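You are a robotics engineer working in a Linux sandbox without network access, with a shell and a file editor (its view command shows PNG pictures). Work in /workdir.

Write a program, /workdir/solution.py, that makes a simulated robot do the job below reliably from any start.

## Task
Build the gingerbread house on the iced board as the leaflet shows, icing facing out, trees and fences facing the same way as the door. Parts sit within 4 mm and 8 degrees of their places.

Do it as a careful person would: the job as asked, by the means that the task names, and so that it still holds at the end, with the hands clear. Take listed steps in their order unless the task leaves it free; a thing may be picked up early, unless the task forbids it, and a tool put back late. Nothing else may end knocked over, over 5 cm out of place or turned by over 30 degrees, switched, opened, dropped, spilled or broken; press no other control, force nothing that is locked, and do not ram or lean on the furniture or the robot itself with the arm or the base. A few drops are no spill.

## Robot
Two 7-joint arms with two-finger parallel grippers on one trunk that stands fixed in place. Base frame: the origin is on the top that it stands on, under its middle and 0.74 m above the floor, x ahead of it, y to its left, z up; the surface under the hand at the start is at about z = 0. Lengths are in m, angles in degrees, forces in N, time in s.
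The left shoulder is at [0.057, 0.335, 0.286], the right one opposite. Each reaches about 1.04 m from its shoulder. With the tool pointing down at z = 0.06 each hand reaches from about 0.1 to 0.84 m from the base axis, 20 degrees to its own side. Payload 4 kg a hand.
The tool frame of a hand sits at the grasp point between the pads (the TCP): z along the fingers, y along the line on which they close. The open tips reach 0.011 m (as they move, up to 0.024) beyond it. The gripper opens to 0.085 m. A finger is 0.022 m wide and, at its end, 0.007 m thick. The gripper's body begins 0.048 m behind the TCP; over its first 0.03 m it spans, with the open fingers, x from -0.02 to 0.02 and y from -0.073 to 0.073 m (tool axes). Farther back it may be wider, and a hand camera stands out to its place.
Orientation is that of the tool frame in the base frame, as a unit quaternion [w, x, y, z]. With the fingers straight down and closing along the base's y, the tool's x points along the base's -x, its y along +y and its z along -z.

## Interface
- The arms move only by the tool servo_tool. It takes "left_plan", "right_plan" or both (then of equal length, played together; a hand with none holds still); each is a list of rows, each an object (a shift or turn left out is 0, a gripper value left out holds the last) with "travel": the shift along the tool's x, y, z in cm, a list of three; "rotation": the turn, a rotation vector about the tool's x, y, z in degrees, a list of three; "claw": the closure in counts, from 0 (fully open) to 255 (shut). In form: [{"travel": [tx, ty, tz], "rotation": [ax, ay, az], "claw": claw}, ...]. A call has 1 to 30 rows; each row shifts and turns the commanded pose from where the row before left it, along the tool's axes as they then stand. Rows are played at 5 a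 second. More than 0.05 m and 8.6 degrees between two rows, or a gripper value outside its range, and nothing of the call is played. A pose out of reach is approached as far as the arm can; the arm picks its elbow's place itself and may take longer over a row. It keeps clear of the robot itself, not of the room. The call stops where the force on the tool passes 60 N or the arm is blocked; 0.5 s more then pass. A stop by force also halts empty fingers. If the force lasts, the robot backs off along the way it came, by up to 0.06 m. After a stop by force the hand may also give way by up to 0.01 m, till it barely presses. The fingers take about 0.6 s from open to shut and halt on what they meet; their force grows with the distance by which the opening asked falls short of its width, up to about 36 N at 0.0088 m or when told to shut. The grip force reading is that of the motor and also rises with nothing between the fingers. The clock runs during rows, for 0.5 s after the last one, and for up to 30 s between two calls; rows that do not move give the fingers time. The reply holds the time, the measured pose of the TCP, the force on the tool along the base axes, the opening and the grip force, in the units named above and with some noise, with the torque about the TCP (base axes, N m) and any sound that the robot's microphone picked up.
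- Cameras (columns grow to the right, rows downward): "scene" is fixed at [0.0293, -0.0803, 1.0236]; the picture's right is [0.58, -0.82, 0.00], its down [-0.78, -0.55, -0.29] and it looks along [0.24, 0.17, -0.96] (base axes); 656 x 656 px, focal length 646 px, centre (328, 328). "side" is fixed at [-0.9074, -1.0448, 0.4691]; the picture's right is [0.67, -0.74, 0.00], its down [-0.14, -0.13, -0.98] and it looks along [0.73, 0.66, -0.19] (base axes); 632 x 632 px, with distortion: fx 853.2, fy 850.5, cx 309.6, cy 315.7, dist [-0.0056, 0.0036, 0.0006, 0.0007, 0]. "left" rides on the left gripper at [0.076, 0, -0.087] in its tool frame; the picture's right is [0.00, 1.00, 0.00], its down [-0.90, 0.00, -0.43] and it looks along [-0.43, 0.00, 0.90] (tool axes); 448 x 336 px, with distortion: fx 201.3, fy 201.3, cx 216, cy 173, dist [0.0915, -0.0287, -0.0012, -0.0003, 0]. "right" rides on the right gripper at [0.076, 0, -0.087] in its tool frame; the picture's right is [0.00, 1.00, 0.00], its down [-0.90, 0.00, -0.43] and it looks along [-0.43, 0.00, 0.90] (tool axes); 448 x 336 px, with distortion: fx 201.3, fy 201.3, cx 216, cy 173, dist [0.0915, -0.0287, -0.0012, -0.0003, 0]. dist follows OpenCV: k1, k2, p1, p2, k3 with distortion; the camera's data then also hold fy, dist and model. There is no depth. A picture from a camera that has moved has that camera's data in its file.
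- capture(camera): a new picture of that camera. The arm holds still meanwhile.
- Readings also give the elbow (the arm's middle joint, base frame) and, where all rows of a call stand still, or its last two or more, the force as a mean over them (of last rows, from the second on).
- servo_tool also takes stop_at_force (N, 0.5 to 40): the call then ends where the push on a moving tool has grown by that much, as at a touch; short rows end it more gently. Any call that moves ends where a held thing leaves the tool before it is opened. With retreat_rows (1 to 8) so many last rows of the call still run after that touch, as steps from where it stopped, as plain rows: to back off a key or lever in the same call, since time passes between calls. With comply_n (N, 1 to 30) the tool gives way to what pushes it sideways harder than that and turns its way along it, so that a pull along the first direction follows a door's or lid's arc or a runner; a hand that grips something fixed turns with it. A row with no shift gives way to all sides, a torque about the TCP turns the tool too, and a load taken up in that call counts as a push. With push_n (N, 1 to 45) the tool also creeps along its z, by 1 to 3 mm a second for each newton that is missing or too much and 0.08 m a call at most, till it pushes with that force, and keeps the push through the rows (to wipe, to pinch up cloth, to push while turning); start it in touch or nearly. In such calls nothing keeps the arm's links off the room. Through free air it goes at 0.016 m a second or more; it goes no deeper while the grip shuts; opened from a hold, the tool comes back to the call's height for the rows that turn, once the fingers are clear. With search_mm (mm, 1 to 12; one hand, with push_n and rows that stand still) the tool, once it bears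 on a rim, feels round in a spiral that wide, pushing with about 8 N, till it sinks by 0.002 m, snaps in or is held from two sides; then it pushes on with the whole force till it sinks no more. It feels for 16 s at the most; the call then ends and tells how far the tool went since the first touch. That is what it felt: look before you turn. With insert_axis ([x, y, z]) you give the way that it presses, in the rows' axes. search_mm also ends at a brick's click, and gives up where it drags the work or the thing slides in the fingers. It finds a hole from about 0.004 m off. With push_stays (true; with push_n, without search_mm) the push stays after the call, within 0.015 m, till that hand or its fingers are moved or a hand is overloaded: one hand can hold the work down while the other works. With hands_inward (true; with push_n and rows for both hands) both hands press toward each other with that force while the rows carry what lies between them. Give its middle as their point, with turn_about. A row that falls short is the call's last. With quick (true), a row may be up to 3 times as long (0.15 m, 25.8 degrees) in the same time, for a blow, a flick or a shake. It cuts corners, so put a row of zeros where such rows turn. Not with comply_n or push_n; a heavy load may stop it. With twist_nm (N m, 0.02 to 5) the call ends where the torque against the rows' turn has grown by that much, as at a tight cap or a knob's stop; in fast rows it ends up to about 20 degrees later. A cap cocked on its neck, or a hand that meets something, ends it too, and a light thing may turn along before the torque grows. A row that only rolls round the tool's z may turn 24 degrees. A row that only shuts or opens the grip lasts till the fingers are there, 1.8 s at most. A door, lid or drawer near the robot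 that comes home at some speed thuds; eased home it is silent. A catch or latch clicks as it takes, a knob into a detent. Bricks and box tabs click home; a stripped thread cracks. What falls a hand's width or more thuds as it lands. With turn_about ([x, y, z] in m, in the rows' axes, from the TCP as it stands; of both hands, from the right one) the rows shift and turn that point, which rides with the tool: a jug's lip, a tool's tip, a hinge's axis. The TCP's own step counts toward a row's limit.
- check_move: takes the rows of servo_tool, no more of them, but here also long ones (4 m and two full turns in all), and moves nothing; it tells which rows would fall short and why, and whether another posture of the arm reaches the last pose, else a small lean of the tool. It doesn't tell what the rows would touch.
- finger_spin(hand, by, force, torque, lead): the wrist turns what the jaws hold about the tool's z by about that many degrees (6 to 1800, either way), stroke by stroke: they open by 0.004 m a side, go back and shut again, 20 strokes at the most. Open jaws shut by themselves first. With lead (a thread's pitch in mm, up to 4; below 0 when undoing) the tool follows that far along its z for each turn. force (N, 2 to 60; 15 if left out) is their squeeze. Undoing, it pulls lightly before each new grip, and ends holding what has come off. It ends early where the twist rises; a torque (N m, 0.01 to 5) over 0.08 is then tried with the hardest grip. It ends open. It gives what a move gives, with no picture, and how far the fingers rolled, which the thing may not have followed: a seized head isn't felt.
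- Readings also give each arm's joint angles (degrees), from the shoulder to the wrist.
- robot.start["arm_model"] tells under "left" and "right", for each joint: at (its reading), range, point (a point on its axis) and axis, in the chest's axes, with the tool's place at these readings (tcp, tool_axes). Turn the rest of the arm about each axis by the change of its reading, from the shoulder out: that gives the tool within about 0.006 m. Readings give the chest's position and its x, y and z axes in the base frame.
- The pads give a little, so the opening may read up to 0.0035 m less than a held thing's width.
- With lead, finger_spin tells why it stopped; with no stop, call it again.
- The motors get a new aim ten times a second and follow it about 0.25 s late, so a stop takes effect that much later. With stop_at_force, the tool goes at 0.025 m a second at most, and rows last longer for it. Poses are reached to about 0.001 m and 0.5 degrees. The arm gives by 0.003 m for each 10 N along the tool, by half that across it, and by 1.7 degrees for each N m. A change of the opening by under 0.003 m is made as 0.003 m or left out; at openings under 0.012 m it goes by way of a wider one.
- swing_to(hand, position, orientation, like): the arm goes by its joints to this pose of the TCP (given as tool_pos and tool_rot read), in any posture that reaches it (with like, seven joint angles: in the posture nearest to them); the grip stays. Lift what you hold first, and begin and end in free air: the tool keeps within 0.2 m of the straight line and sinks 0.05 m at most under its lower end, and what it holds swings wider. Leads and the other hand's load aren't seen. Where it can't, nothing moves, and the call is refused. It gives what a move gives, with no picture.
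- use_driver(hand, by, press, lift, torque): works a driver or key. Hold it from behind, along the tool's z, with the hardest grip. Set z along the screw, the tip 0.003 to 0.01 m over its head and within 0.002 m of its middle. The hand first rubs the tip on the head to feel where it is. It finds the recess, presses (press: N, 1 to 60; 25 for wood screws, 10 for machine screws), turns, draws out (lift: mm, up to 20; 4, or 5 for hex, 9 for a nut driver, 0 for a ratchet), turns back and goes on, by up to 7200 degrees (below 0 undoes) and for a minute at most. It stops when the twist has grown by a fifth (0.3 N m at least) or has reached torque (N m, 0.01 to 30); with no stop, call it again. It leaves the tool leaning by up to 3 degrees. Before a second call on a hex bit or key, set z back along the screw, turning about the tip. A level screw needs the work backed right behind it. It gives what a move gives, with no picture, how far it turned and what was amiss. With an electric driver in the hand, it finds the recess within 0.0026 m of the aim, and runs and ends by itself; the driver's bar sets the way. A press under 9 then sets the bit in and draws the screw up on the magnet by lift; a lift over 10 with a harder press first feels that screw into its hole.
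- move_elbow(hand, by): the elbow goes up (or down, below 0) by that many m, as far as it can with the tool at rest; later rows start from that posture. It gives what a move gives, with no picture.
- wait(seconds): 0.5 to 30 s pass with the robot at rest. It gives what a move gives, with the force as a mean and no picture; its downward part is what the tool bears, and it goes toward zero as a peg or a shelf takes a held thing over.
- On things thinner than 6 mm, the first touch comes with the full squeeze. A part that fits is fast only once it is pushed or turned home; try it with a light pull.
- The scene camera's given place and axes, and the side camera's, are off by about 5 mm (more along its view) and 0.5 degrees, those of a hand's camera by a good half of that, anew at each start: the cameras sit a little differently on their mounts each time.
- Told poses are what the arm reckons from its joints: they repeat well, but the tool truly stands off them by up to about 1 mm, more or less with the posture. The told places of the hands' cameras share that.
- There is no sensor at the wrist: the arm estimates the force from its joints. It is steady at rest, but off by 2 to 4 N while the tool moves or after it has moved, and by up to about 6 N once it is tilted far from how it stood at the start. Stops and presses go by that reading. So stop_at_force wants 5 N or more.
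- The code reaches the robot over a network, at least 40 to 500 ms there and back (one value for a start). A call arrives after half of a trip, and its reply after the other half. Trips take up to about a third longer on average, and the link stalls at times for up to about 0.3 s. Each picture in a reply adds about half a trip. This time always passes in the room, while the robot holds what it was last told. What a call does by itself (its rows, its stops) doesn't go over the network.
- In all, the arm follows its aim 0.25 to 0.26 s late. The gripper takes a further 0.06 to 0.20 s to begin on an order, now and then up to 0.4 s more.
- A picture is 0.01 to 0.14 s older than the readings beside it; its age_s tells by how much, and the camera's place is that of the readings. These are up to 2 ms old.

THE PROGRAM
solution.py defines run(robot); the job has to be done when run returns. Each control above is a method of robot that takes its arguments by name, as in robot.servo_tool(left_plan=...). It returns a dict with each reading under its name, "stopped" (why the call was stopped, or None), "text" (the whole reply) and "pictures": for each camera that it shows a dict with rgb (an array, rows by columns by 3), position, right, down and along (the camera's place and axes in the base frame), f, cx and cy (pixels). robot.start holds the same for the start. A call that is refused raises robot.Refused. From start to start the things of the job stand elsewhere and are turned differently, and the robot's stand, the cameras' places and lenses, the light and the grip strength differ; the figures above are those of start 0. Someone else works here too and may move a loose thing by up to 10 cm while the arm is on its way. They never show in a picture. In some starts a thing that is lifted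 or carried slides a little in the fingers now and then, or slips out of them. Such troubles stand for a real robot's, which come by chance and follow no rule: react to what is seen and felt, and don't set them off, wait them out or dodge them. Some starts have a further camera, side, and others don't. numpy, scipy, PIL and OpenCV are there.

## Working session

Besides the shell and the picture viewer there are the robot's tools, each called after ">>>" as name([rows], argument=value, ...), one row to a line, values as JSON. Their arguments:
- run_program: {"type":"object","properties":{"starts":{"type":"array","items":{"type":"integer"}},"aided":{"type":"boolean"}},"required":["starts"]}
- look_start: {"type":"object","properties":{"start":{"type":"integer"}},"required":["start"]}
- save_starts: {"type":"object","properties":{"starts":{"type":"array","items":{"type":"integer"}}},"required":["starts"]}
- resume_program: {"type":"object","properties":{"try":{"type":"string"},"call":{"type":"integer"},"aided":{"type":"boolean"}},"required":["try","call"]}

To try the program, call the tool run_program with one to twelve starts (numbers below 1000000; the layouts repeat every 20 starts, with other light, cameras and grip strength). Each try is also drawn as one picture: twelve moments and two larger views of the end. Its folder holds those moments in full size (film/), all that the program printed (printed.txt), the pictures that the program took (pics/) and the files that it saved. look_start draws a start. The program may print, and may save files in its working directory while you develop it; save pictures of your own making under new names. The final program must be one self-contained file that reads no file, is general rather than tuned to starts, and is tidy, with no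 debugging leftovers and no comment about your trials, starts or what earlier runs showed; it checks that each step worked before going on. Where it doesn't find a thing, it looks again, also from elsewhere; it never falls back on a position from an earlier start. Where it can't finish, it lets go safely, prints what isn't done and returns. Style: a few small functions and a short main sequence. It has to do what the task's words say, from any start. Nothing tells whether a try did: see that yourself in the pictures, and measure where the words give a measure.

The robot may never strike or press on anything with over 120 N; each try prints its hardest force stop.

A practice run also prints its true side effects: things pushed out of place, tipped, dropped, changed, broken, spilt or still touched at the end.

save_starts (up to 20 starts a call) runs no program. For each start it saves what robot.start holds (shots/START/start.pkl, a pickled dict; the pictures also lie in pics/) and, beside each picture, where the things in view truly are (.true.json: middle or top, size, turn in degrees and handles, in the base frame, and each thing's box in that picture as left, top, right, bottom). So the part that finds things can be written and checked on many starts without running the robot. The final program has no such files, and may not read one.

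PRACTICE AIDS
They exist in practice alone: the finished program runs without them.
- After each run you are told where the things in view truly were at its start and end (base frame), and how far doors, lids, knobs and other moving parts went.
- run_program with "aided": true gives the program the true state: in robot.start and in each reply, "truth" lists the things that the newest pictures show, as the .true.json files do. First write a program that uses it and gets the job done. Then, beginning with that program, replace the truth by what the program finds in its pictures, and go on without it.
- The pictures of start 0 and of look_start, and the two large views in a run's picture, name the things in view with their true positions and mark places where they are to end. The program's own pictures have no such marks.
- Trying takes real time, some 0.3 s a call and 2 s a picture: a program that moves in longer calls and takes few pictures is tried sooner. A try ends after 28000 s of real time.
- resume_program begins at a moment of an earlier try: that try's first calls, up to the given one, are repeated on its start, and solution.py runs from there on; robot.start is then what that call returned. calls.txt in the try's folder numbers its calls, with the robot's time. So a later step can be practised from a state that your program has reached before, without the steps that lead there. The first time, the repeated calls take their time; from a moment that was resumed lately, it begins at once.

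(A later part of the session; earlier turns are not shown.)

```bash
cd /workdir/runs/042_start90; ls pics | grep png | tr '\n' ' ' | cut -c1-3000; cat /workdir/dev/lib.py; cat /workdir/dev/dbg.py; cat /workdir/dev/res.sh
```

```text
000_left.png 000_right.png 000_scene.png 000_side.png 001_scene.png 004_left.png 005_right.png 011_scene.png 015_left.png 019_left.png 021_left.png 028_left.png 033_left.png 035_left.png 038_left.png 044_right.png 047_right.png 050_right.png 056_right.png 061_right.png 064_right.png 066_right.png 071_left.png 078_left.png 095_left.png 096_right.png 098_left.png 099_right.png 106_left.png 107_right.png 109_left.png 110_right.png 114_left.png 115_right.png 124_left.png 128_left.png 148_left.png 149_right.png 152_left.png 153_right.png 159_left.png 160_right.png 162_left.png 163_right.png 166_left.png 167_right.png 177_left.png 187_right.png 201_right.png 202_left.png 204_right.png 205_left.png 208_right.png 209_left.png 211_right.png 212_left.png 215_right.png 216_left.png 223_left.png 229_left.png 245_left.png 246_right.png 248_left.png 249_right.png 256_left.png 257_right.png 259_left.png 260_right.png 263_left.png 264_right.png 270_left.png 273_left.png 278_right.png 285_left.png 295_right.png 330_right.png 331_left.png 333_right.png 334_left.png 344_right.png 345_left.png 357_left.png 361_left.png 363_left.png 365_left.png 367_left.png 369_left.png 371_left.png 376_right.png 380_right.png 384_right.png 386_right.png 388_right.png 390_right.png 392_right.png 394_scene.png 396_left.png 405_right.png 439_right.png 440_left.png 442_right.png 443_left.png 449_right.png 450_left.png 462_left.png 466_left.png 468_left.png 470_left.png 472_left.png 474_left.png 476_left.png 481_right.png 485_right.png 489_right.png 491_right.png 493_right.png 495_right.png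 497_right.png 499_scene.png 502_left.png 506_left.png 508_left.png 510_left.png 512_left.png 514_left.png 516_left.png 521_right.png 525_right.png 529_right.png 532_right.png 534_right.png 536_right.png 538_right.png 540_scene.png 543_left.png 547_left.png 549_left.png 551_left.png 553_left.png 555_left.png 557_left.png 561_right.png 566_right.png 570_right.png 572_right.png 574_right.png 576_right.png 578_right.png 580_scene.png 583_left.png 587_left.png 589_left.png 594_left.png 599_left.png 601_left.png 603_left.png 608_right.png 612_right.png 616_right.png 621_right.png 626_right.png 628_right.png 630_right.png 632_scene.png 635_left.png 639_left.png 641_left.png 643_left.png 645_left.png 647_left.png 649_left.png 653_right.png 657_right.png 662_right.png 664_right.png 666_right.png 668_right.png 670_right.png 672_scene.png 
import pickle,json,time,sys,glob
exec(''.join(open('/workdir/dev/'+f).read() for f in ('p1_geom.py','p2_see.py','p3_arm.py','p5_plan.py')))
from mont import mont
np.set_printoptions(precision=2,suppress=True,linewidth=200)
def heard(a): pass
def keep(s,t): return s
def show(T): return '%s ypr %s'%(T[:3,3]*1000,Rotation.from_matrix(T[:3,:3]).as_euler('ZYX',degrees=True))
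def draw(shot,items,sc=3,crop=None,mask=None):
    im=cv2.resize(shot.rgb.astype(np.uint8),None,fx=sc,fy=sc,interpolation=cv2.INTER_CUBIC)
    for shape,T in items:
        p=shot.pixels(shape.rim(carry(inv(T),shot.pose[:3,3]))[0],T)
        for q in (p+.5)*sc-.5: cv2.circle(im,tuple(int(round(a*4)) for a in q),3,(0,255,255),-1,cv2.LINE_AA,2)
    if mask is not None:
        m=cv2.resize(mask,None,fx=sc,fy=sc,interpolation=cv2.INTER_NEAREST); im[cv2.Canny(m*255,50,100)>0]=(255,0,255)
    if crop:
        c=(shot.pixels(items[0][0].middle,items[0][1])*sc).astype(int); c=np.clip(c,crop,np.array(im.shape[1::-1])-crop); im=im[c[1]-crop:c[1]+crop,c[0]-crop:c[0]+crop]
    return im
def truth(i):
    seen={}
    for f in glob.glob(f'/workdir/shots/{i%20}/pics/*.true.json'):
        for t in json.load(open(f))['things']: seen[(t['name'],tuple(t['centre']))]=t
    return list(seen.values())
PARTS={'door gable':GABLE,'window gable':GABLE,'gingerbread wall':WALL,'biscuit tree':TREE,'biscuit fence':FENCE,'roof slab':SLAB,'biscuit chimney':CHIMNEY,'red lollipop':LOLLIPOP}
def truth_pose(t):
    p=PARTS[t['name']]; yaw=t['yaw']+(90 if p is SLAB else 0)
    if p is LOLLIPOP: return shift(*t['centre'][:2])@turn('z',yaw+LOLLI_YAW)@shift(*-carry(p.rest,p.middle)*[1,1,0])@p.rest
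    return shift(*t['centre'][:2])@turn('z',yaw)@p.rest
LOLLI_YAW=270
class Fake:
    def __init__(s,i): s.start=pickle.load(open(f'/workdir/shots/{i}/start.pkl','rb'))
def truth_room(i):
    room=Room(); rb=Fake(i); arms=[Arm(rb,s,room) for s in ('left','right')]; arms[0].other,arms[1].other=arms[::-1]
    pts=[np.array([[5,5,5.]])]
    for t in truth(i):
        if t['name']=='gingerbread leaflet':
            leaf=shift(*t['centre'][:2])@turn('z',t['yaw']+90)@shift(x=-.0965)
            room.fixed+=[Body(LEAFLET,leaf),Body(WINDOW_WALL,leaf)]; room.unseen=Body(UNSEEN,leaf)
        elif t['name']=='iced board': room.board=Body(BOARD,shift(*t['centre'][:2],.018)@turn('z',t['yaw']))
        elif t['name'] in PARTS:
            b=Body(PARTS[t['name']],truth_pose(t)); b.door=t['name']=='door gable'; room.loose.append(b)
        else:
            sz=np.array(t['size'])+[.012,.012,.012]; g=np.stack(np.meshgrid(*[np.arange(-a/2,a/2,d) for a,d in zip(sz,(.006,.006,.012))]),-1).reshape(-1,3)
            pts.append(carry(shift(*t['centre'])@turn('z',t['yaw']),g))
    if not room.unseen:
        leaf=shift(room.board.pose[0,3]+.14,room.board.pose[1,3]); room.fixed+=[Body(LEAFLET,leaf),Body(WINDOW_WALL,leaf)]; room.unseen=Body(UNSEEN,leaf)
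    room.clutter=cKDTree(np.concatenate(pts))
    return room,arms
exec(open('/workdir/dev/p4_site.py').read())
def say(*a): print(*a)
def unbody(b): return Body(gripper(b[0]) if isinstance(b[0],int) else globals()[b[0]],b[1])
def load(run):
    D=pickle.load(open(glob.glob(f'/workdir/runs/{run}/log.pkl')[0],'rb')); cams={}
    for k,(m,w) in D['cams'].items(): cams[k]=Camera(spread(3,.4)); cams[k].mount,cams[k].white=m,w
    S=[]
    for d in D['shots']:
        P=d['told']; s=Shot(dict(right=P[:3,0],down=P[:3,1],along=P[:3,2],position=P[:3,3],rgb=cv2.imdecode(d['png'],1),f=d['focal'][0],fy=d['focal'][1],cx=d['centre'][0],cy=d['centre'][1],dist=d['dist']),cams[d['tag']],[unbody(b) for b in d['hands']],d['balls'])
        s.room=[unbody(b) for b in d['room']]; s.tag=d['tag']; S.append(s)
    for f in D['fits']:
        for k,n in zip(f['shots'],f['nudges']): S[k].nudge=n
        f['part']=globals()[f['part']]; f['pieces']=[unbody(b) for b in f['pieces']]; f['S']=[S[k] for k in f['shots']]
    return D,S
def fitpics(f,sc=4,crop=300,mask=True):
    return [draw(s,[(f['part'],f['pose']),(BOARD,f['board'])],sc,crop,s.hiding(f['part'],f['pose'],f['pieces']) if mask else None) for s in f['S']]
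def log_room(run,p):
    D,S=load(run); i=int(run.split('start')[1]); room=Room(); rb=Fake(i%20); arms=[Arm(rb,s,room) for s in ('left','right')]; arms[0].other,arms[1].other=arms[::-1]
    room.fixed=[unbody(b) for b in D['fixed']]; room.post=room.fixed[0]; room.unseen=Body(UNSEEN,room.fixed[1].pose); room.board=Body(BOARD,D['board']); room.clutter=cKDTree(D['clutter'])
    for b in S[p-1].room: (room.built if abs(carry(inv(room.board.pose),b.middle)[:2]).max()<.1 else room.loose).append(b)
    return room,arms,D,S
def state_room(run,n):
    d=pickle.load(open(f'/workdir/runs/{run}/state{n}.pkl','rb'))
    class R: start=d['start']; Refused=KeyError
    site=Site(R); r=site.room
    r.loose,r.built,more,(r.board,r.unseen)=[[unbody(b) for b in d[k]] for k in ("loose","built","fixed","two")]
    r.fixed+=more; r.clutter=cKDTree(d["clutter"])
    for b,s in zip(r.built,leaflet_steps()): b.step=s
    return site
def pose_arm(arm,hand,q):
    arm.tool=arm.aim=hand[1]; arm.gap=hand[0]*MM; arm.q=arm.kin.solve(arm.tool[None],[q])[0][0]


import pickle, time
np.set_printoptions(precision=2, suppress=True, linewidth=220)
LOG, FITS, STATE = [], [], {"t": 0, "truth": [], "calls": 0}
STOP_AT_TROUBLE = False
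def show(T): return '%s ypr %s' % ((T[:3, 3] * 1000).round(1), Rotation.from_matrix(T[:3, :3]).as_euler('ZYX', degrees=True).round(1))
Match.__repr__ = lambda m: "%s %d/%d" % (m.pose is not None and show(m.pose), m.met, m.due)
def say(*a):
    line = ' '.join(map(str, ('%4.0f #%d p%d' % (STATE["t"], STATE["calls"], len(LOG)), *a)))
    open('say.txt', 'a').write(line + '\n')
    if any(k in line for k in ('!!', 'MISSING', 'cpu')): print(line[:110], flush=True)
NAMES = {id(s): n for n, s in list(globals().items()) if isinstance(s, Shape)}
def body(b): return (NAMES.get(id(b.shape)) or [g for g in range(100) if gripper(g) is b.shape][0], b.pose.copy())
def keep(shot, tag):
    shot.index = len(LOG)
    LOG.append(dict(tag=tag, told=shot.told, png=cv2.imencode('.png', shot.rgb.astype(np.uint8))[1], focal=shot.focal, centre=shot.centre, dist=shot.dist,
                    hands=[body(b) for b in shot.hands], balls=shot.balls, room=[body(b) for b in STATE["site"].room.pieces()] if "site" in STATE else []))
def note_fit(shots, part, guess, pose, room):
    FITS.append(dict(shots=[s.index for s in shots], nudges=[s.nudge for s in shots], part=NAMES[id(part)], guess=guess, pose=pose, board=room.board.pose.copy(), pieces=[body(b) for b in room.pieces()]))
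def dump(site):
    cams = dict(scene=site.camera, left=site.arms[0].camera, right=site.arms[1].camera)
    pickle.dump(dict(shots=LOG, fits=FITS, cams={k: (c.mount, c.white) for k, c in cams.items()}, fixed=[body(b) for b in site.room.fixed], board=site.room.board and site.room.board.pose,
                     clutter=site.room.clutter and site.room.clutter.data.astype(np.float32)), open('log.pkl', 'wb'))
    say("cpu %.0f" % time.process_time())
def heard(arm):
    r = arm.reply; STATE["t"] = r["time"]
    lines = [l for l in r["text"].splitlines() if "heard" in l]
    if lines or r["stopped"]: say("  !!", arm.side, r["stopped"], lines)
import os
RESUME = os.environ.get("RESUME") or None
def unbody(b): return Body(globals()[b[0]], b[1])
def wrap(robot):
    class Spy:
        def __getattr__(self, name):
            f = getattr(robot, name)
            if name not in ("servo_tool", "capture", "swing_to", "wait"): return f
            def call(**k):
                STATE["calls"] += 1
                r = f(**k)
                if "truth" in r: STATE["truth"] = merge(r["truth"], STATE["truth"])
                return r
            return call
    spy = Spy(); spy.start = robot.start
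    if RESUME:
        STATE["saved"] = pickle.load(open(RESUME, 'rb')); STATE["calls"] = STATE["saved"]["calls"]
        spy.start = {**STATE["saved"]["start"], **{k: v for k, v in spy.wait(seconds=0.5).items() if k != "pictures"}}
    STATE["start"] = {k: v for k, v in spy.start.items()}; STATE["truth"] = spy.start.get("truth", [])
    return spy
def merge(new, old):
    keep_old = [u for u in old if not any(t["name"] == u["name"] for t in new) or (sum(t["name"] == u["name"] for t in new) < sum(t["name"] == u["name"] for t in old)
                and min(norm(np.subtract(t["centre"], u["centre"])) for t in new if t["name"] == u["name"]) == max(min(norm(np.subtract(t["centre"], v["centre"])) for t in new if t["name"] == u["name"]) for v in old if v["name"] == u["name"]))]
    return new + keep_old
def save_state(site):
    r = site.room
    if r.clutter is None: return
    pickle.dump(dict(start=STATE["start"], calls=STATE["calls"], claws=[a.claw for a in site.arms], clutter=r.clutter.data.astype(np.float32),
                     cams=[(c.mount, c.white) for c in (site.camera, site.arms[0].camera, site.arms[1].camera)], shares=[b.share for b in r.loose],
                     **{k: [body(b) for b in v] for k, v in dict(loose=r.loose, built=r.built, fixed=r.fixed[1:], two=[r.board, r.unseen]).items()}), open('state%d.pkl' % len(r.built), 'wb'))
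def begin(site, steps):
    STATE["site"] = site
    if RESUME:
        def restore():
            d, r = STATE["saved"], site.room
            r.loose, r.built, more, (r.board, r.unseen) = [[unbody(b) for b in d[k]] for k in ("loose", "built", "fixed", "two")]
            r.fixed += more; r.clutter = cKDTree(d["clutter"])
            for b, s in zip(r.loose, d["shares"]): b.share = s
            for c, (m, w) in zip((site.camera, site.arms[0].camera, site.arms[1].camera), d["cams"]): c.mount, c.white = m, w
            for a, c in zip(site.arms, d["claws"]): a.claw = c
            for b, s in zip(r.built, steps): b.step = s
            del steps[:len(r.built)]
            del steps[LIMIT:]
        restore(); site.surveyed = site.up_to_date = True
LIMIT = 12
def error(site, piece):
    ts = [t for t in STATE["truth"] if piece.shape.name.split()[-1] in t["name"]]
    if not ts: return ''
    t = min(ts, key=lambda t: norm(piece.middle - t["centre"]))
    return 'err %s tilt %s' % (((piece.middle - t["centre"]) * 1000).round(1), t.get("tilt"))
def state(arm, tag=''):
    r = arm.reply
    say('    [%s] %s F=%s gap=%.1f grip=%.1f' % (tag, show(inv(arm.aim) @ arm.tool), r[arm.side + '_wrist_force'], arm.gap * 1000, arm.grip))
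def audit(site):
    ts = STATE["truth"]; b = [t for t in ts if t["name"] == "iced board"]
    if not b: return ''
    B = shift(*b[0]["centre"][:2], 0.018) @ turn("z", b[0]["yaw"]); out = []
    for step in leaflet_steps()[:len(site.room.built)]:
        c = carry(B @ step.seat, step.part.middle)
        t = min([t for t in ts if step.part.name.split()[-1] in t["name"]], key=lambda t: norm(c - t["centre"]))
        out.append('%s%s/%s' % (step.part.name[:2], ((t["centre"] - c) * 1000).round().astype(int), t["tilt"]))
    return ' '.join(out)
#!/bin/bash
# res.sh RUN N LIMIT : build a version that resumes from state N of RUN
cd /workdir/dev; echo "RESUME = '/workdir/runs/$1/state$2.pkl'; LIMIT = $3" > r.py; ./build.sh r.py
python -c "import pickle; print('call', pickle.load(open('/workdir/runs/$1/state$2.pkl','rb'))['calls'])"
```

```bash
cd /workdir/dev; cat mont.py; cat > pm.py <<'EOF'
import sys,cv2,numpy as np
run=sys.argv[1]; cols=int(sys.argv[2]); sc=float(sys.argv[3]); ims=[]
import glob
for n in sys.argv[4:]:
    f=glob.glob(f'/workdir/runs/{run}/pics/{int(n):03d}_*.png')[0]; im=cv2.imread(f); im=cv2.resize(im,(int(448*sc),int(336*sc)),interpolation=cv2.INTER_CUBIC)
    cv2.putText(im,f.split('/')[-1][:-4],(5,18),0,.6,(0,255,255),2); ims.append(im)
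while len(ims)%cols: ims.append(ims[0]*0)
cv2.imwrite('/workdir/dev/v/a.png',np.vstack([np.hstack(ims[i:i+cols]) for i in range(0,len(ims),cols)]))
EOF
python pm.py 042_start90 3 1.2 285 295 330 331 333 334 344 345 357
```

```text
import pickle,cv2,numpy as np,sys
def mont(ims,out,cols=3,sc=1.0):
    ims=[cv2.resize(np.ascontiguousarray(i[:,:,::-1]),None,fx=sc,fy=sc,interpolation=cv2.INTER_CUBIC) for i in ims]
    h=max(i.shape[0] for i in ims); w=max(i.shape[1] for i in ims)
    rows=(len(ims)+cols-1)//cols
    M=np.zeros((rows*h,cols*w,3),np.uint8)
    for k,i in enumerate(ims):
        M[k//cols*h:k//cols*h+i.shape[0],k%cols*w:k%cols*w+i.shape[1]]=i
    cv2.imwrite(out,M)
```

View /workdir/dev/v/a.png

```text
The path /workdir/dev/v/a.png does not exist. Please provide a valid path.
```

```bash
cd /workdir/dev; ls -d /workdir/v v; sed -i 's|/workdir/dev/v/a.png|/workdir/v/a.png|' pm.py; python pm.py 042_start90 3 1.2 285 295 330 331 333 334 344 345 357
```

```text
/workdir/vls: cannot access 'v': No such file or directory
```

View /workdir/v/a.png

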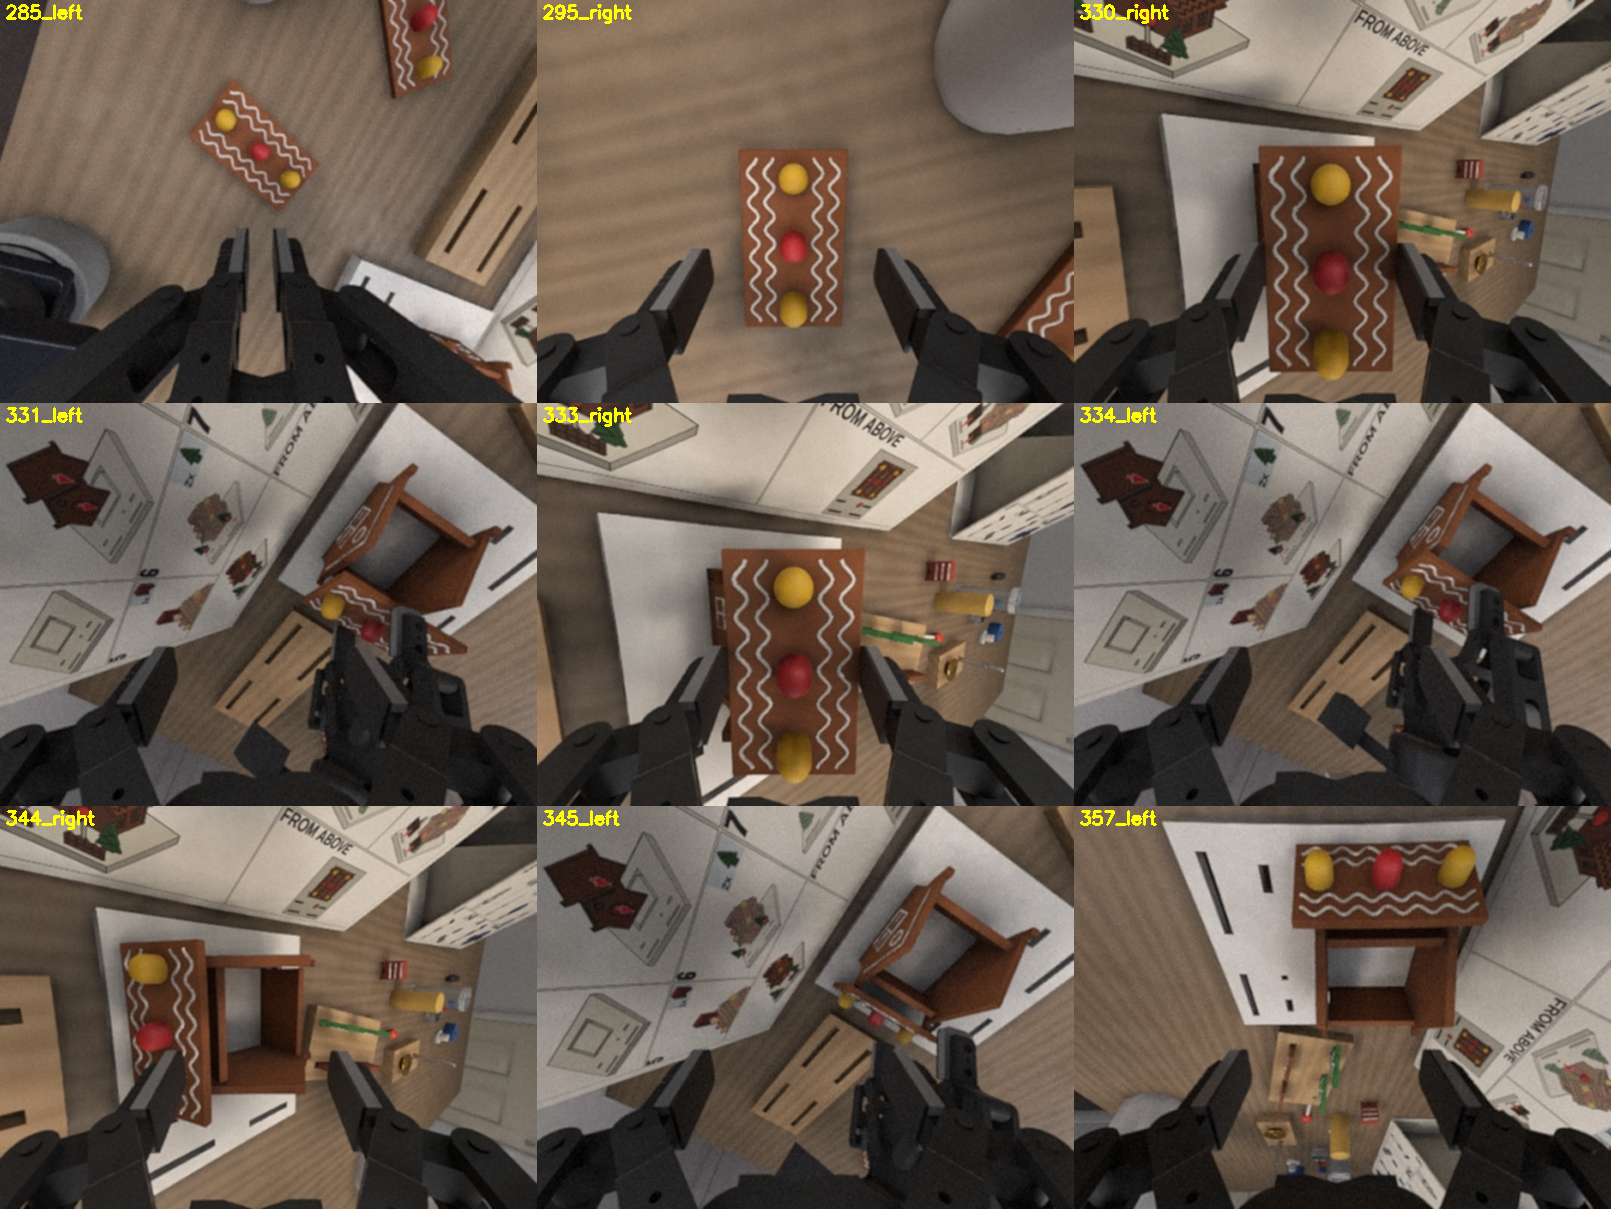

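```bash
cd /workdir; cat > solution.py <<'EOF'
def run(robot):
    s = robot.start
    print({k: s[k] for k in s if k.startswith("right") and "joint" not in k})
    for cam in ("right", "left"):
        r = robot.capture(camera=cam)
        print([(t["name"], t["centre"], t.get("yaw"), t.get("tilt")) for t in r["truth"] if any(k in t["name"] for k in ("slab", "gable", "wall", "board"))])
EOF
```

```text
(no output)
```

>>> resume_program(try="042_start90", call=299, aided=true)

```text
start 90: the program ran to its end; ended at 584 s after 2 calls; force stops 0; side effects: gin roof1 is still touched; picture: runs/043_start90/film.png
truly, at the start (base frame, m): iced board middle [0.404, 0.02, 0.009], turned -90.0 degrees; door gable middle [0.453, 0.205, 0.059], turned -91.0 degrees; window gable middle [0.456, 0.345, 0.059], turned -91.0 degrees; gingerbread wall middle [0.396, 0.347, 0.038], turned -91.0 degrees; biscuit tree middle [0.405, -0.136, 0.041], turned -104.0 degrees; biscuit fence middle [0.34, -0.148, 0.025], turned -104.0 degrees; gingerbread wall middle [0.393, 0.207, 0.038], turned -91.0 degrees; biscuit tree middle [0.386, -0.209, 0.041], turned -104.0 degrees; biscuit fence middle [0.315, -0.245, 0.025], turned -104.0 degrees; red lollipop middle [0.349, -0.359, 0.008], turned -11.0 degrees; roof slab middle [0.226, 0.352, 0.012], turned -136.0 degrees; roof slab middle [0.134, 0.179, 0.012], turned -106.0 degrees; biscuit chimney middle [0.475, -0.339, 0.019], turned 5.0 degrees; chilled dough log middle [0.415, -0.4, 0.04], turned -90.0 degrees; biscuit rack middle [0.357, -0.204, 0.009], turned -104.0 degrees; clear barrel middle [0.415, -0.49, 0.05], turned -90.0 degrees
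truly, at the end (base frame, m): iced board middle [0.404, 0.02, 0.009], turned -90.0 degrees; door gable middle [0.394, 0.019, 0.059], turned -90.0 degrees; window gable middle [0.484, 0.019, 0.059], turned 90.0 degrees; gingerbread wall middle [0.439, -0.021, 0.038], turned 0.0 degrees; biscuit tree middle [0.405, -0.136, 0.041], turned -104.0 degrees; biscuit fence middle [0.34, -0.148, 0.025], turned -104.0 degrees; gingerbread wall middle [0.439, 0.062, 0.038], turned -180.0 degrees; biscuit tree middle [0.386, -0.209, 0.041], turned -104.0 degrees; biscuit fence middle [0.315, -0.245, 0.025], turned -104.0 degrees; red lollipop middle [0.349, -0.359, 0.008], turned -11.0 degrees; roof slab middle [0.226, 0.352, 0.012], turned -136.0 degrees; roof slab middle [0.438, 0.056, 0.1], turned 90.0 degrees; biscuit chimney middle [0.475, -0.339, 0.019], turned 5.0 degrees; gingerbread leaflet middle [0.629, 0.02, 0.133], turned -90.0 degrees; biscuit rack middle [0.424, 0.276, 0.009], turned -91.0 degrees; biscuit rack middle [0.357, -0.204, 0.009], turned -104.0 degrees
{'right_tool_pos': [0.4387, 0.0587, 0.1042], 'right_tool_rot': [0.34, 0.932, 0.044, 0.121], 'right_wrist_force': [0.0, 1.6, 1.8], 'right_ft_torque': [-0.22, 0.26, 0.3], 'right_finger_gap': 0.066, 'right_finger_force': 3.3, 'right_elbow': [0.206, 0.0161, 0.4749]}
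[('iced board', [0.404, 0.02, 0.009], -90.0, 0), ('door gable', [0.394, 0.019, 0.059], -90.0, 0), ('window gable', [0.484, 0.019, 0.059], 90.0, 0), ('gingerbread wall', [0.439, -0.021, 0.038], 0.0, 0), ('gingerbread wall', [0.439, 0.062, 0.038], -180.0, 0), ('roof slab', [0.226, 0.352, 0.012], -136.0, 0), ('roof slab', [0.438, 0.056, 0.1], 90.0, 39)]
[('iced board', [0.404, 0.02, 0.009], -90.0, 0), ('door gable', [0.394, 0.019, 0.059], -90.0, 0), ('window gable', [0.484, 0.019, 0.059], 90.0, 0), ('gingerbread wall', [0.439, -0.021, 0.038], 0.0, 0), ('gingerbread wall', [0.439, 0.062, 0.038], -180.0, 0), ('roof slab', [0.226, 0.352, 0.012], -136.0, 0), ('roof slab', [0.438, 0.056, 0.1], 90.0, 39)]
```

```bash
cd /workdir; cat > solution.py <<'EOF'
def run(robot):
    def tell(r, tag):
        print(tag, {k[6:]: r[k] for k in r if k.startswith("right") and "joint" not in k and "elbow" not in k}, r.get("stopped"))
        for cam in ("right", "left"):
            r = robot.capture(camera=cam)
        print([(t["centre"], t.get("yaw"), t.get("tilt")) for t in r["truth"] if "slab" in t["name"] and t["centre"][2] > 0.02])
    tell(robot.start, "start")
    for k in range(8):
        r = robot.servo_tool(right_plan=[{"travel": [0, 0, -0.3]}])
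        tell(r, k)
EOF
```

```text
(no output)
```

>>> resume_program(try="042_start90", call=300, aided=true)

```text
start 90: the program ran to its end; ended at 595 s after 26 calls; force stops 0; side effects: none; picture: runs/044_start90/film.png
truly, at the start (base frame, m): iced board middle [0.404, 0.02, 0.009], turned -90.0 degrees; door gable middle [0.453, 0.205, 0.059], turned -91.0 degrees; window gable middle [0.456, 0.345, 0.059], turned -91.0 degrees; gingerbread wall middle [0.396, 0.347, 0.038], turned -91.0 degrees; biscuit tree middle [0.405, -0.136, 0.041], turned -104.0 degrees; biscuit fence middle [0.34, -0.148, 0.025], turned -104.0 degrees; gingerbread wall middle [0.393, 0.207, 0.038], turned -91.0 degrees; biscuit tree middle [0.386, -0.209, 0.041], turned -104.0 degrees; biscuit fence middle [0.315, -0.245, 0.025], turned -104.0 degrees; red lollipop middle [0.349, -0.359, 0.008], turned -11.0 degrees; roof slab middle [0.226, 0.352, 0.012], turned -136.0 degrees; roof slab middle [0.134, 0.179, 0.012], turned -106.0 degrees; biscuit chimney middle [0.475, -0.339, 0.019], turned 5.0 degrees; chilled dough log middle [0.415, -0.4, 0.04], turned -90.0 degrees; biscuit rack middle [0.357, -0.204, 0.009], turned -104.0 degrees; clear barrel middle [0.415, -0.49, 0.05], turned -90.0 degrees
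truly, at the end (base frame, m): iced board middle [0.404, 0.02, 0.009], turned -90.0 degrees; door gable middle [0.394, 0.019, 0.059], turned -90.0 degrees; window gable middle [0.484, 0.019, 0.059], turned 90.0 degrees; gingerbread wall middle [0.439, -0.021, 0.038], turned 0.0 degrees; biscuit tree middle [0.405, -0.136, 0.041], turned -104.0 degrees; biscuit fence middle [0.34, -0.148, 0.025], turned -104.0 degrees; gingerbread wall middle [0.439, 0.062, 0.038], turned -180.0 degrees; biscuit tree middle [0.386, -0.209, 0.041], turned -104.0 degrees; biscuit fence middle [0.315, -0.245, 0.025], turned -104.0 degrees; red lollipop middle [0.349, -0.359, 0.008], turned -11.0 degrees; roof slab middle [0.226, 0.352, 0.012], turned -136.0 degrees; roof slab middle [0.439, 0.057, 0.099], turned 95.0 degrees; biscuit chimney middle [0.475, -0.339, 0.019], turned 5.0 degrees; gingerbread leaflet middle [0.629, 0.02, 0.133], turned -90.0 degrees; biscuit rack middle [0.424, 0.276, 0.009], turned -91.0 degrees; biscuit rack middle [0.357, -0.204, 0.009], turned -104.0 degrees
start {'tool_pos': [0.4388, 0.0584, 0.1041], 'tool_rot': [0.34, 0.931, 0.044, 0.122], 'wrist_force': [-0.9, -0.3, -0.4], 'mean force': [-0.44, 0.28, 0.29], 'ft_torque': [-0.22, 0.2, 0.36], 'finger_gap': 0.072, 'finger_force': 0.3} None
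[([0.439, 0.058, 0.099], 94.0, 39)]
0 {'tool_pos': [0.438, 0.0601, 0.106], 'tool_rot': [0.339, 0.932, 0.045, 0.121], 'wrist_force': [-1.8, -0.3, -0.5], 'ft_torque': [-0.19, -0.03, 0.39], 'finger_gap': 0.072, 'finger_force': 0.3} None
[([0.439, 0.057, 0.099], 94.0, 37)]
1 {'tool_pos': [0.4372, 0.062, 0.1082], 'tool_rot': [0.339, 0.932, 0.044, 0.122], 'wrist_force': [-0.6, -0.3, 1.4], 'ft_torque': [-0.05, 0.14, 0.18], 'finger_gap': 0.072, 'finger_force': 0.0} None
[([0.439, 0.057, 0.099], 95.0, 35)]
2 {'tool_pos': [0.4367, 0.064, 0.1109], 'tool_rot': [0.339, 0.932, 0.044, 0.122], 'wrist_force': [0.0, -1.2, 0.7], 'ft_torque': [0.14, 0.04, 0.08], 'finger_gap': 0.072, 'finger_force': 0.2} None
[([0.439, 0.057, 0.099], 95.0, 35)]
3 {'tool_pos': [0.4359, 0.0663, 0.1131], 'tool_rot': [0.339, 0.932, 0.045, 0.121], 'wrist_force': [0.9, -1.4, 0.7], 'ft_torque': [0.07, 0.14, 0.01], 'finger_gap': 0.072, 'finger_force': 0.1} None
[([0.439, 0.057, 0.099], 95.0, 35)]
4 {'tool_pos': [0.4347, 0.0679, 0.1152], 'tool_rot': [0.339, 0.932, 0.044, 0.122], 'wrist_force': [1.0, -2.1, 1.0], 'ft_torque': [0.17, 0.25, -0.11], 'finger_gap': 0.072, 'finger_force': 0.0} None
[([0.439, 0.057, 0.099], 95.0, 35)]
5 {'tool_pos': [0.4342, 0.0697, 0.1171], 'tool_rot': [0.339, 0.932, 0.045, 0.121], 'wrist_force': [0.3, -2.3, 0.4], 'ft_torque': [0.22, 0.12, 0.02], 'finger_gap': 0.072, 'finger_force': 0.0} None
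[([0.439, 0.057, 0.099], 95.0, 35)]
6 {'tool_pos': [0.4337, 0.0712, 0.1196], 'tool_rot': [0.339, 0.932, 0.044, 0.122], 'wrist_force': [0.2, -0.2, -0.2], 'ft_torque': [-0.12, 0.1, -0.17], 'finger_gap': 0.072, 'finger_force': 0.1} None
[([0.439, 0.057, 0.099], 95.0, 35)]
7 {'tool_pos': [0.4324, 0.0731, 0.1219], 'tool_rot': [0.339, 0.932, 0.045, 0.121], 'wrist_force': [0.9, -0.8, -0.8], 'ft_torque': [-0.05, 0.07, -0.14], 'finger_gap': 0.072, 'finger_force': 0.0} None
[([0.439, 0.057, 0.099], 95.0, 35)]
```

```bash
cd /workdir/runs; ls 043_start90/pics 044_start90/pics | grep png | tr '\n' ' '; cat > /workdir/dev/pc.py <<'EOF'
import sys,cv2,numpy as np
cols=int(sys.argv[1]); ims=[]
for a in sys.argv[2:]:
    f,x,y,h=a.split(','); x,y,h=int(x),int(y),int(h); im=cv2.imread('/workdir/runs/'+f+'.png')
    im=cv2.copyMakeBorder(im,h,h,h,h,0)[y:y+2*h,x:x+2*h]; im=cv2.resize(im,(520,520),interpolation=cv2.INTER_CUBIC); im=(255*(im/255.)**.7).astype(np.uint8)
    cv2.putText(im,f,(5,18),0,.6,(0,255,255),2); ims.append(im)
while len(ims)%cols: ims.append(ims[0]*0)
cv2.imwrite('/workdir/v/a.png',np.vstack([np.hstack(ims[i:i+cols]) for i in range(0,len(ims),cols)]))
EOF
```

```text
343_right.png 344_left.png 345_right.png 346_left.png 348_right.png 349_left.png 351_right.png 352_left.png 354_right.png 355_left.png 357_right.png 358_left.png 360_right.png 361_left.png 363_right.png 364_left.png 366_right.png 367_left.png 369_right.png 370_left.png 
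```

```bash
cd /workdir/runs; ls 043_start90/pics 044_start90/pics; python /workdir/dev/pc.py 3 043_start90/pics/343_right,215,170,120 044_start90/pics/345_right,215,170,120 044_start90/pics/369_right,215,170,120 043_start90/pics/344_left,310,160,80 044_start90/pics/346_left,310,160,80 044_start90/pics/370_left,310,160,80
```

```text
043_start90/pics:
343_right.json
343_right.png
344_left.json
344_left.png

044_start90/pics:
345_right.json
345_right.png
346_left.json
346_left.png
348_right.json
348_right.png
349_left.json
349_left.png
351_right.json
351_right.png
352_left.json
352_left.png
354_right.json
354_right.png
355_left.json
355_left.png
357_right.json
357_right.png
358_left.json
358_left.png
360_right.json
360_right.png
361_left.json
361_left.png
363_right.json
363_right.png
364_left.json
364_left.png
366_right.json
366_right.png
367_left.json
367_left.png
369_right.json
369_right.png
370_left.json
370_left.png
```

View /workdir/v/a.png

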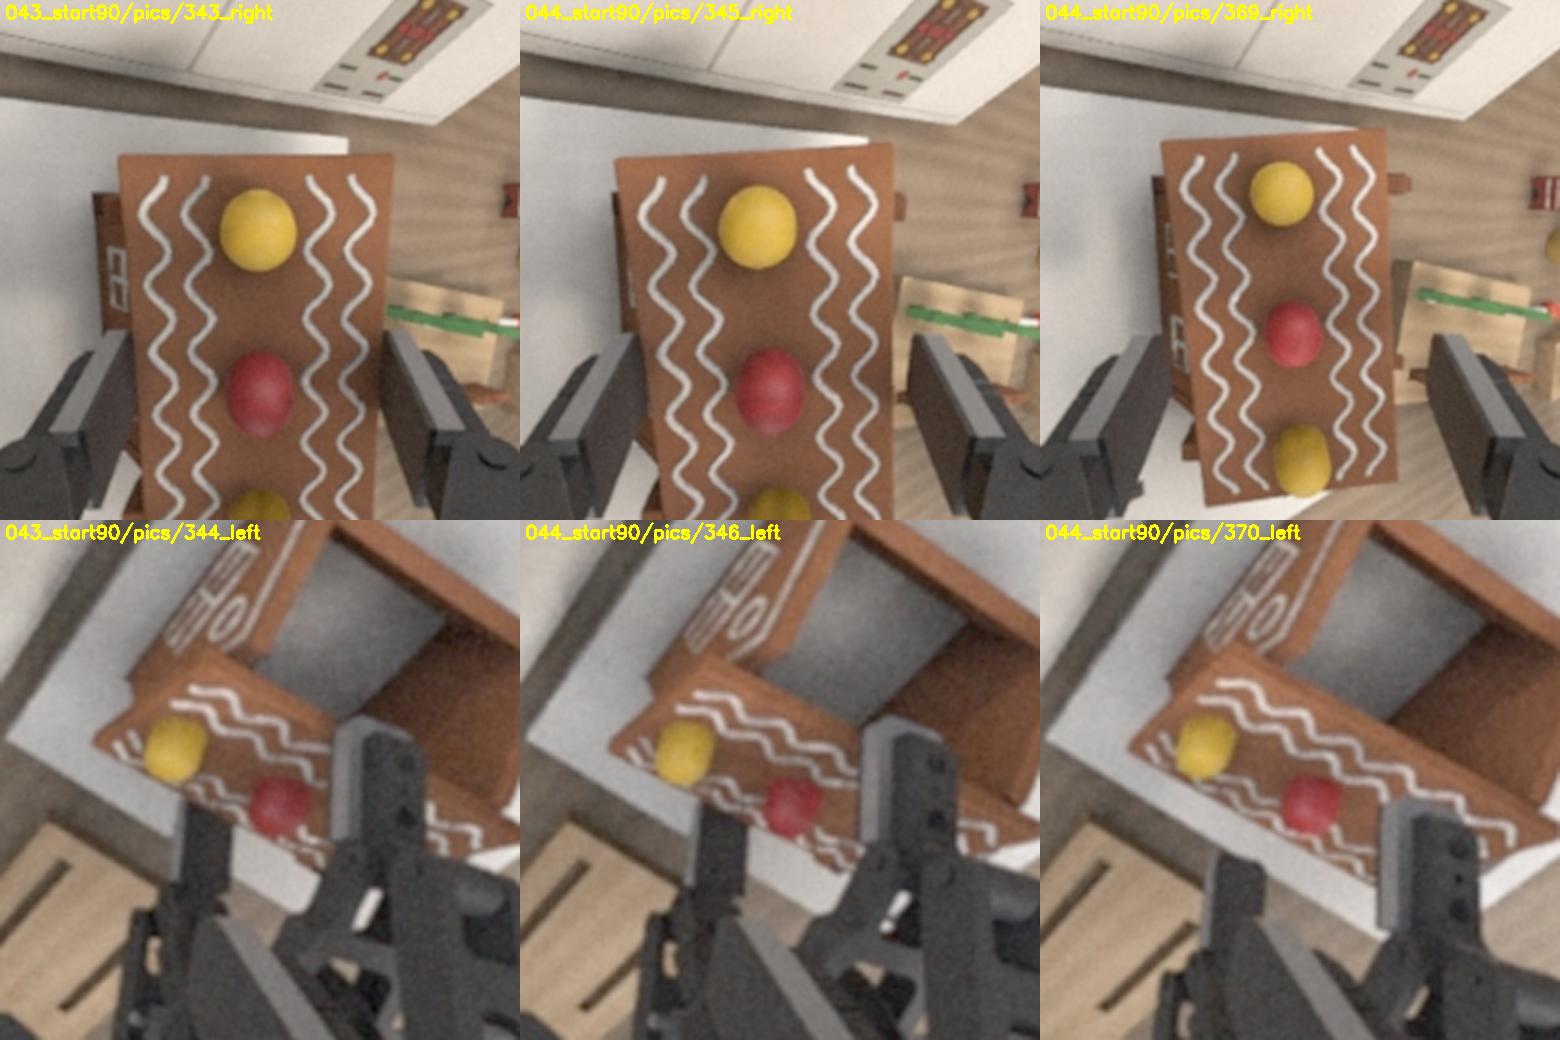

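```bash
cd /workdir/runs; for d in 0[2-4]*_start*; do if [ -f $d/printed.txt ]; then grep -hE '^[a-z ]+: ' $d/printed.txt | sort | uniq -c | sed "s/^/$d /"; fi; done | cut -c1-150 | tail -70; ls -d 0[2-4]*_start* | tr '\n' ' '
```

```text
020_start1       2 door gable: no door gable is to be found
020_start1       1 door gable: the gable does not go into its place
020_start2       3 right tree: no hand can take the tree
020_start3       1 chimney: the chimney is not where it was
020_start3       1 lollipop: the lollipop does not go into its place
020_start3       1 the right arm was stopped: stopped in row 7 (right hand): the held thing left the tool; the commanded pose is now the measured one
020_start6       1 lollipop: no hand can take the lollipop
022_start12       3 lollipop: the right arm was stopped: stopped in row 2 (right hand): the force on the tool changed by as much as was asked; the com
022_start12       1 lollipop: the right arm was stopped: stopped in row 5 (right hand): the held thing left the tool; the commanded pose is now the me
023_start12       1 lollipop: the right arm was stopped: stopped in row 5 (right hand): the held thing left the tool; the commanded pose is now the me
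026_start29       3 right roof slab: no hand can take the roof slab
026_start29       1 right roof slab: the roof slab is not where it was
027_start29       3 right roof slab: the fingers missed the roof slab
027_start29       1 right roof slab: the roof slab is not where it was
028_start29       1 right roof slab: the roof slab is not where it was
029_start24       1 chimney: the chimney is not where it was
029_start27       3 door gable: no door gable is to be found
029_start27       1 door gable: the gable is not to be seen where it should be
029_start34       1 lollipop: no lollipop is to be found
029_start34       1 lollipop: the left arm was stopped: stopped in row 5 (left hand): the held thing left the tool; the commanded pose is now the meas
029_start36       1 door gable: no door gable is to be found
029_start36       3 door gable: no hand can get a close look
031_start37       1 door gable: the gable has slipped out
031_start39       3 lollipop: there is no way for the lollipop
031_start39       1 right roof slab: the roof slab is not where it was
033_start42       1 lollipop: no hand can take the lollipop
033_start42       2 lollipop: no lollipop is to be found
033_start46       1 left roof slab: the roof slab is not where it was
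033_start46       1 lollipop: no lollipop is to be found
033_start48       1 left fence: no hand can get a close look
033_start50       3 right fence: no right fence is to be found
033_start50       1 right fence: the fingers missed the fence
034_start52       3 lollipop: no hand can take the lollipop
034_start52       2 lollipop: the lollipop is not where it was
034_start52       1 lollipop: the right arm was stopped: stopped (right hand): the held thing left the tool; the commanded pose is now the measured on
034_start55       1 lollipop: the fingers met something beside the lollipop
034_start62       1 lollipop: no hand can get a close look
034_start62       4 lollipop: no lollipop is to be found
034_start66       6 lollipop: no hand can take the lollipop
034_start68       1 lollipop: the left arm was stopped: stopped in row 7 (left hand): the held thing left the tool; the commanded pose is now the meas
034_start70       1 chimney: the chimney is not where it was
041_start52       1 left roof slab: the roof slab is not where it was
042_start83       1 chimney: the chimney is not where it was
042_start87       1 lollipop: the lollipop does not go into its place
042_start90       1 left roof slab: the roof slab is not to be seen where it should be
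042_start90       6 right roof slab: no right roof slab is to be found
020_start1 020_start2 020_start3 020_start6 021_start6 022_start1 022_start12 022_start2 022_start3 023_start12 024_start12 025_start1 026_start24 026_start27 026_start28 026_start29 026_start30 026_start31 027_start29 028_start29 029_start24 029_start27 029_start33 029_start34 029_start35 029_start36 030_start27 031_start36 031_start37 031_start38 031_start39 031_start40 031_start43 031_start45 031_start47 032_start39 033_start41 033_start42 033_start44 033_start46 033_start48 033_start49 033_start50 033_start51 034_start52 034_start53 034_start54 034_start55 034_start62 034_start66 034_start68 034_start70 035_start53 036_start53 037_start53 038_start53 039_start53 040_start53 041_start52 041_start56 041_start57 041_start58 041_start59 041_start60 041_start62 041_start66 042_start81 042_start83 042_start85 042_start87 042_start90 042_start92 042_start94 042_start99 043_start90 044_start90 
```

```bash
cd /workdir/dev; grep -n 'DEV$' p4_site.py p6_work.py | cut -c1-190
```

```text
p4_site.py:40:        keep(shot, "scene")  # DEV
p4_site.py:68:            say("board", found)  # DEV
p4_site.py:78:        say("leaflet", found)  # DEV
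p4_site.py:102:        say("board", found, len(near), len(wide))  # DEV
p4_site.py:113:        say("board", show(room.board.pose), [show(c.mount) for c in (self.camera, self.arms[0].camera, self.arms[1].camera)])  # DEV
p4_site.py:124:        say("board", found)  # DEV
p4_site.py:146:                    say("  found", part.name, found, error(self, piece))  # DEV
p4_site.py:147:            if count: say("  MISSING", part.name, [round(f.share, 2) for f in fits])  # DEV
p4_site.py:154:        say("  refit", piece.shape.name, show(inv(piece.pose) @ found.pose), "%d/%d" % (found.met, found.due), error(self, Body(piece.shape, found.pose)))  # DEV
p4_site.py:173:            say("  face", front, "icing %.2f red %.2f" % (icing, red))  # DEV
p4_site.py:186:        say("  board", show(inv(room.board.pose) @ board), [("%d/%d" % (v.met, v.due), show(inv(board) @ v.pose)) for v in views])  # DEV
p4_site.py:203:            say("  slid?", "%d/%d" % (found.met, found.due), "%d/%d" % (other.met, other.due), show(inv(guess) @ other.pose))  # DEV
p4_site.py:206:        note_fit(shots, part, guess, found.pose, room)  # DEV
p4_site.py:207:        say("  regard", part.name, show(inv(guess) @ found.pose), "%d/%d" % (found.met, found.due), error(self, Body(part, found.pose)))  # DEV
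p4_site.py:222:            note_fit(shots, piece.shape, piece.pose, found.pose, room)  # DEV
p4_site.py:223:            say("  over", piece.shape.name, show(inv(piece.pose) @ found.pose), "%d/%d" % (found.met, found.due), error(self, Body(piece.shape, found.pose)))  # DEV
p6_work.py:24:        say("  plan", plan.arm.side, "cost %.1f" % plan.cost, "tilt %.0f" % tilt_of(piece.pose @ inv(plan.held)), show(plan.held), plan.q_pick.round(), plan.q_entry.round())  #
p6_work.py:41:    state(arm, "around")  # DEV
p6_work.py:46:    state(arm, "shut")  # DEV
p6_work.py:52:    state(arm, "lifted")  # DEV
p6_work.py:63:    state(arm, "open")  # DEV
p6_work.py:90:            say("  watch", (tool @ LENS)[:3, 3] - plan.arm.tool[:3, 3], q.round())  # DEV
p6_work.py:92:    say("  watch doubt 9.99")  # DEV
p6_work.py:104:    say("    at", show(offset), "F", arm.reply[arm.side + "_wrist_force"], "grip", arm.grip)  # DEV
p6_work.py:113:    state(arm, "poised")  # DEV
p6_work.py:116:    state(arm, "in")  # DEV
p6_work.py:124:        state(arm, "seated")  # DEV
p6_work.py:135:    state(arm, "entry")  # DEV
p6_work.py:145:        say("  MISSED")  # DEV
p6_work.py:159:    say("  PLACED", step.name, "%.1f mm %.1f deg" % (distance / MM, angle), show(offset))  # DEV
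p6_work.py:225:        state(arm, "straighten")  # DEV
p6_work.py:245:        say("  AMISS", [p.step.name for p in unseen], [p.step.name for p in amiss])  # DEV
p6_work.py:285:            say("TROUBLE", trouble)  # DEV
p6_work.py:292:        say("STEP", step.name)  # DEV
p6_work.py:293:        save_state(site)  # DEV
p6_work.py:298:        say("  TRUE", audit(site))  # DEV
p6_work.py:303:    robot = wrap(robot)  # DEV
p6_work.py:305:    begin(site, steps)  # DEV
p6_work.py:311:    finally:  # DEV
p6_work.py:312:        dump(site)  # DEV
```

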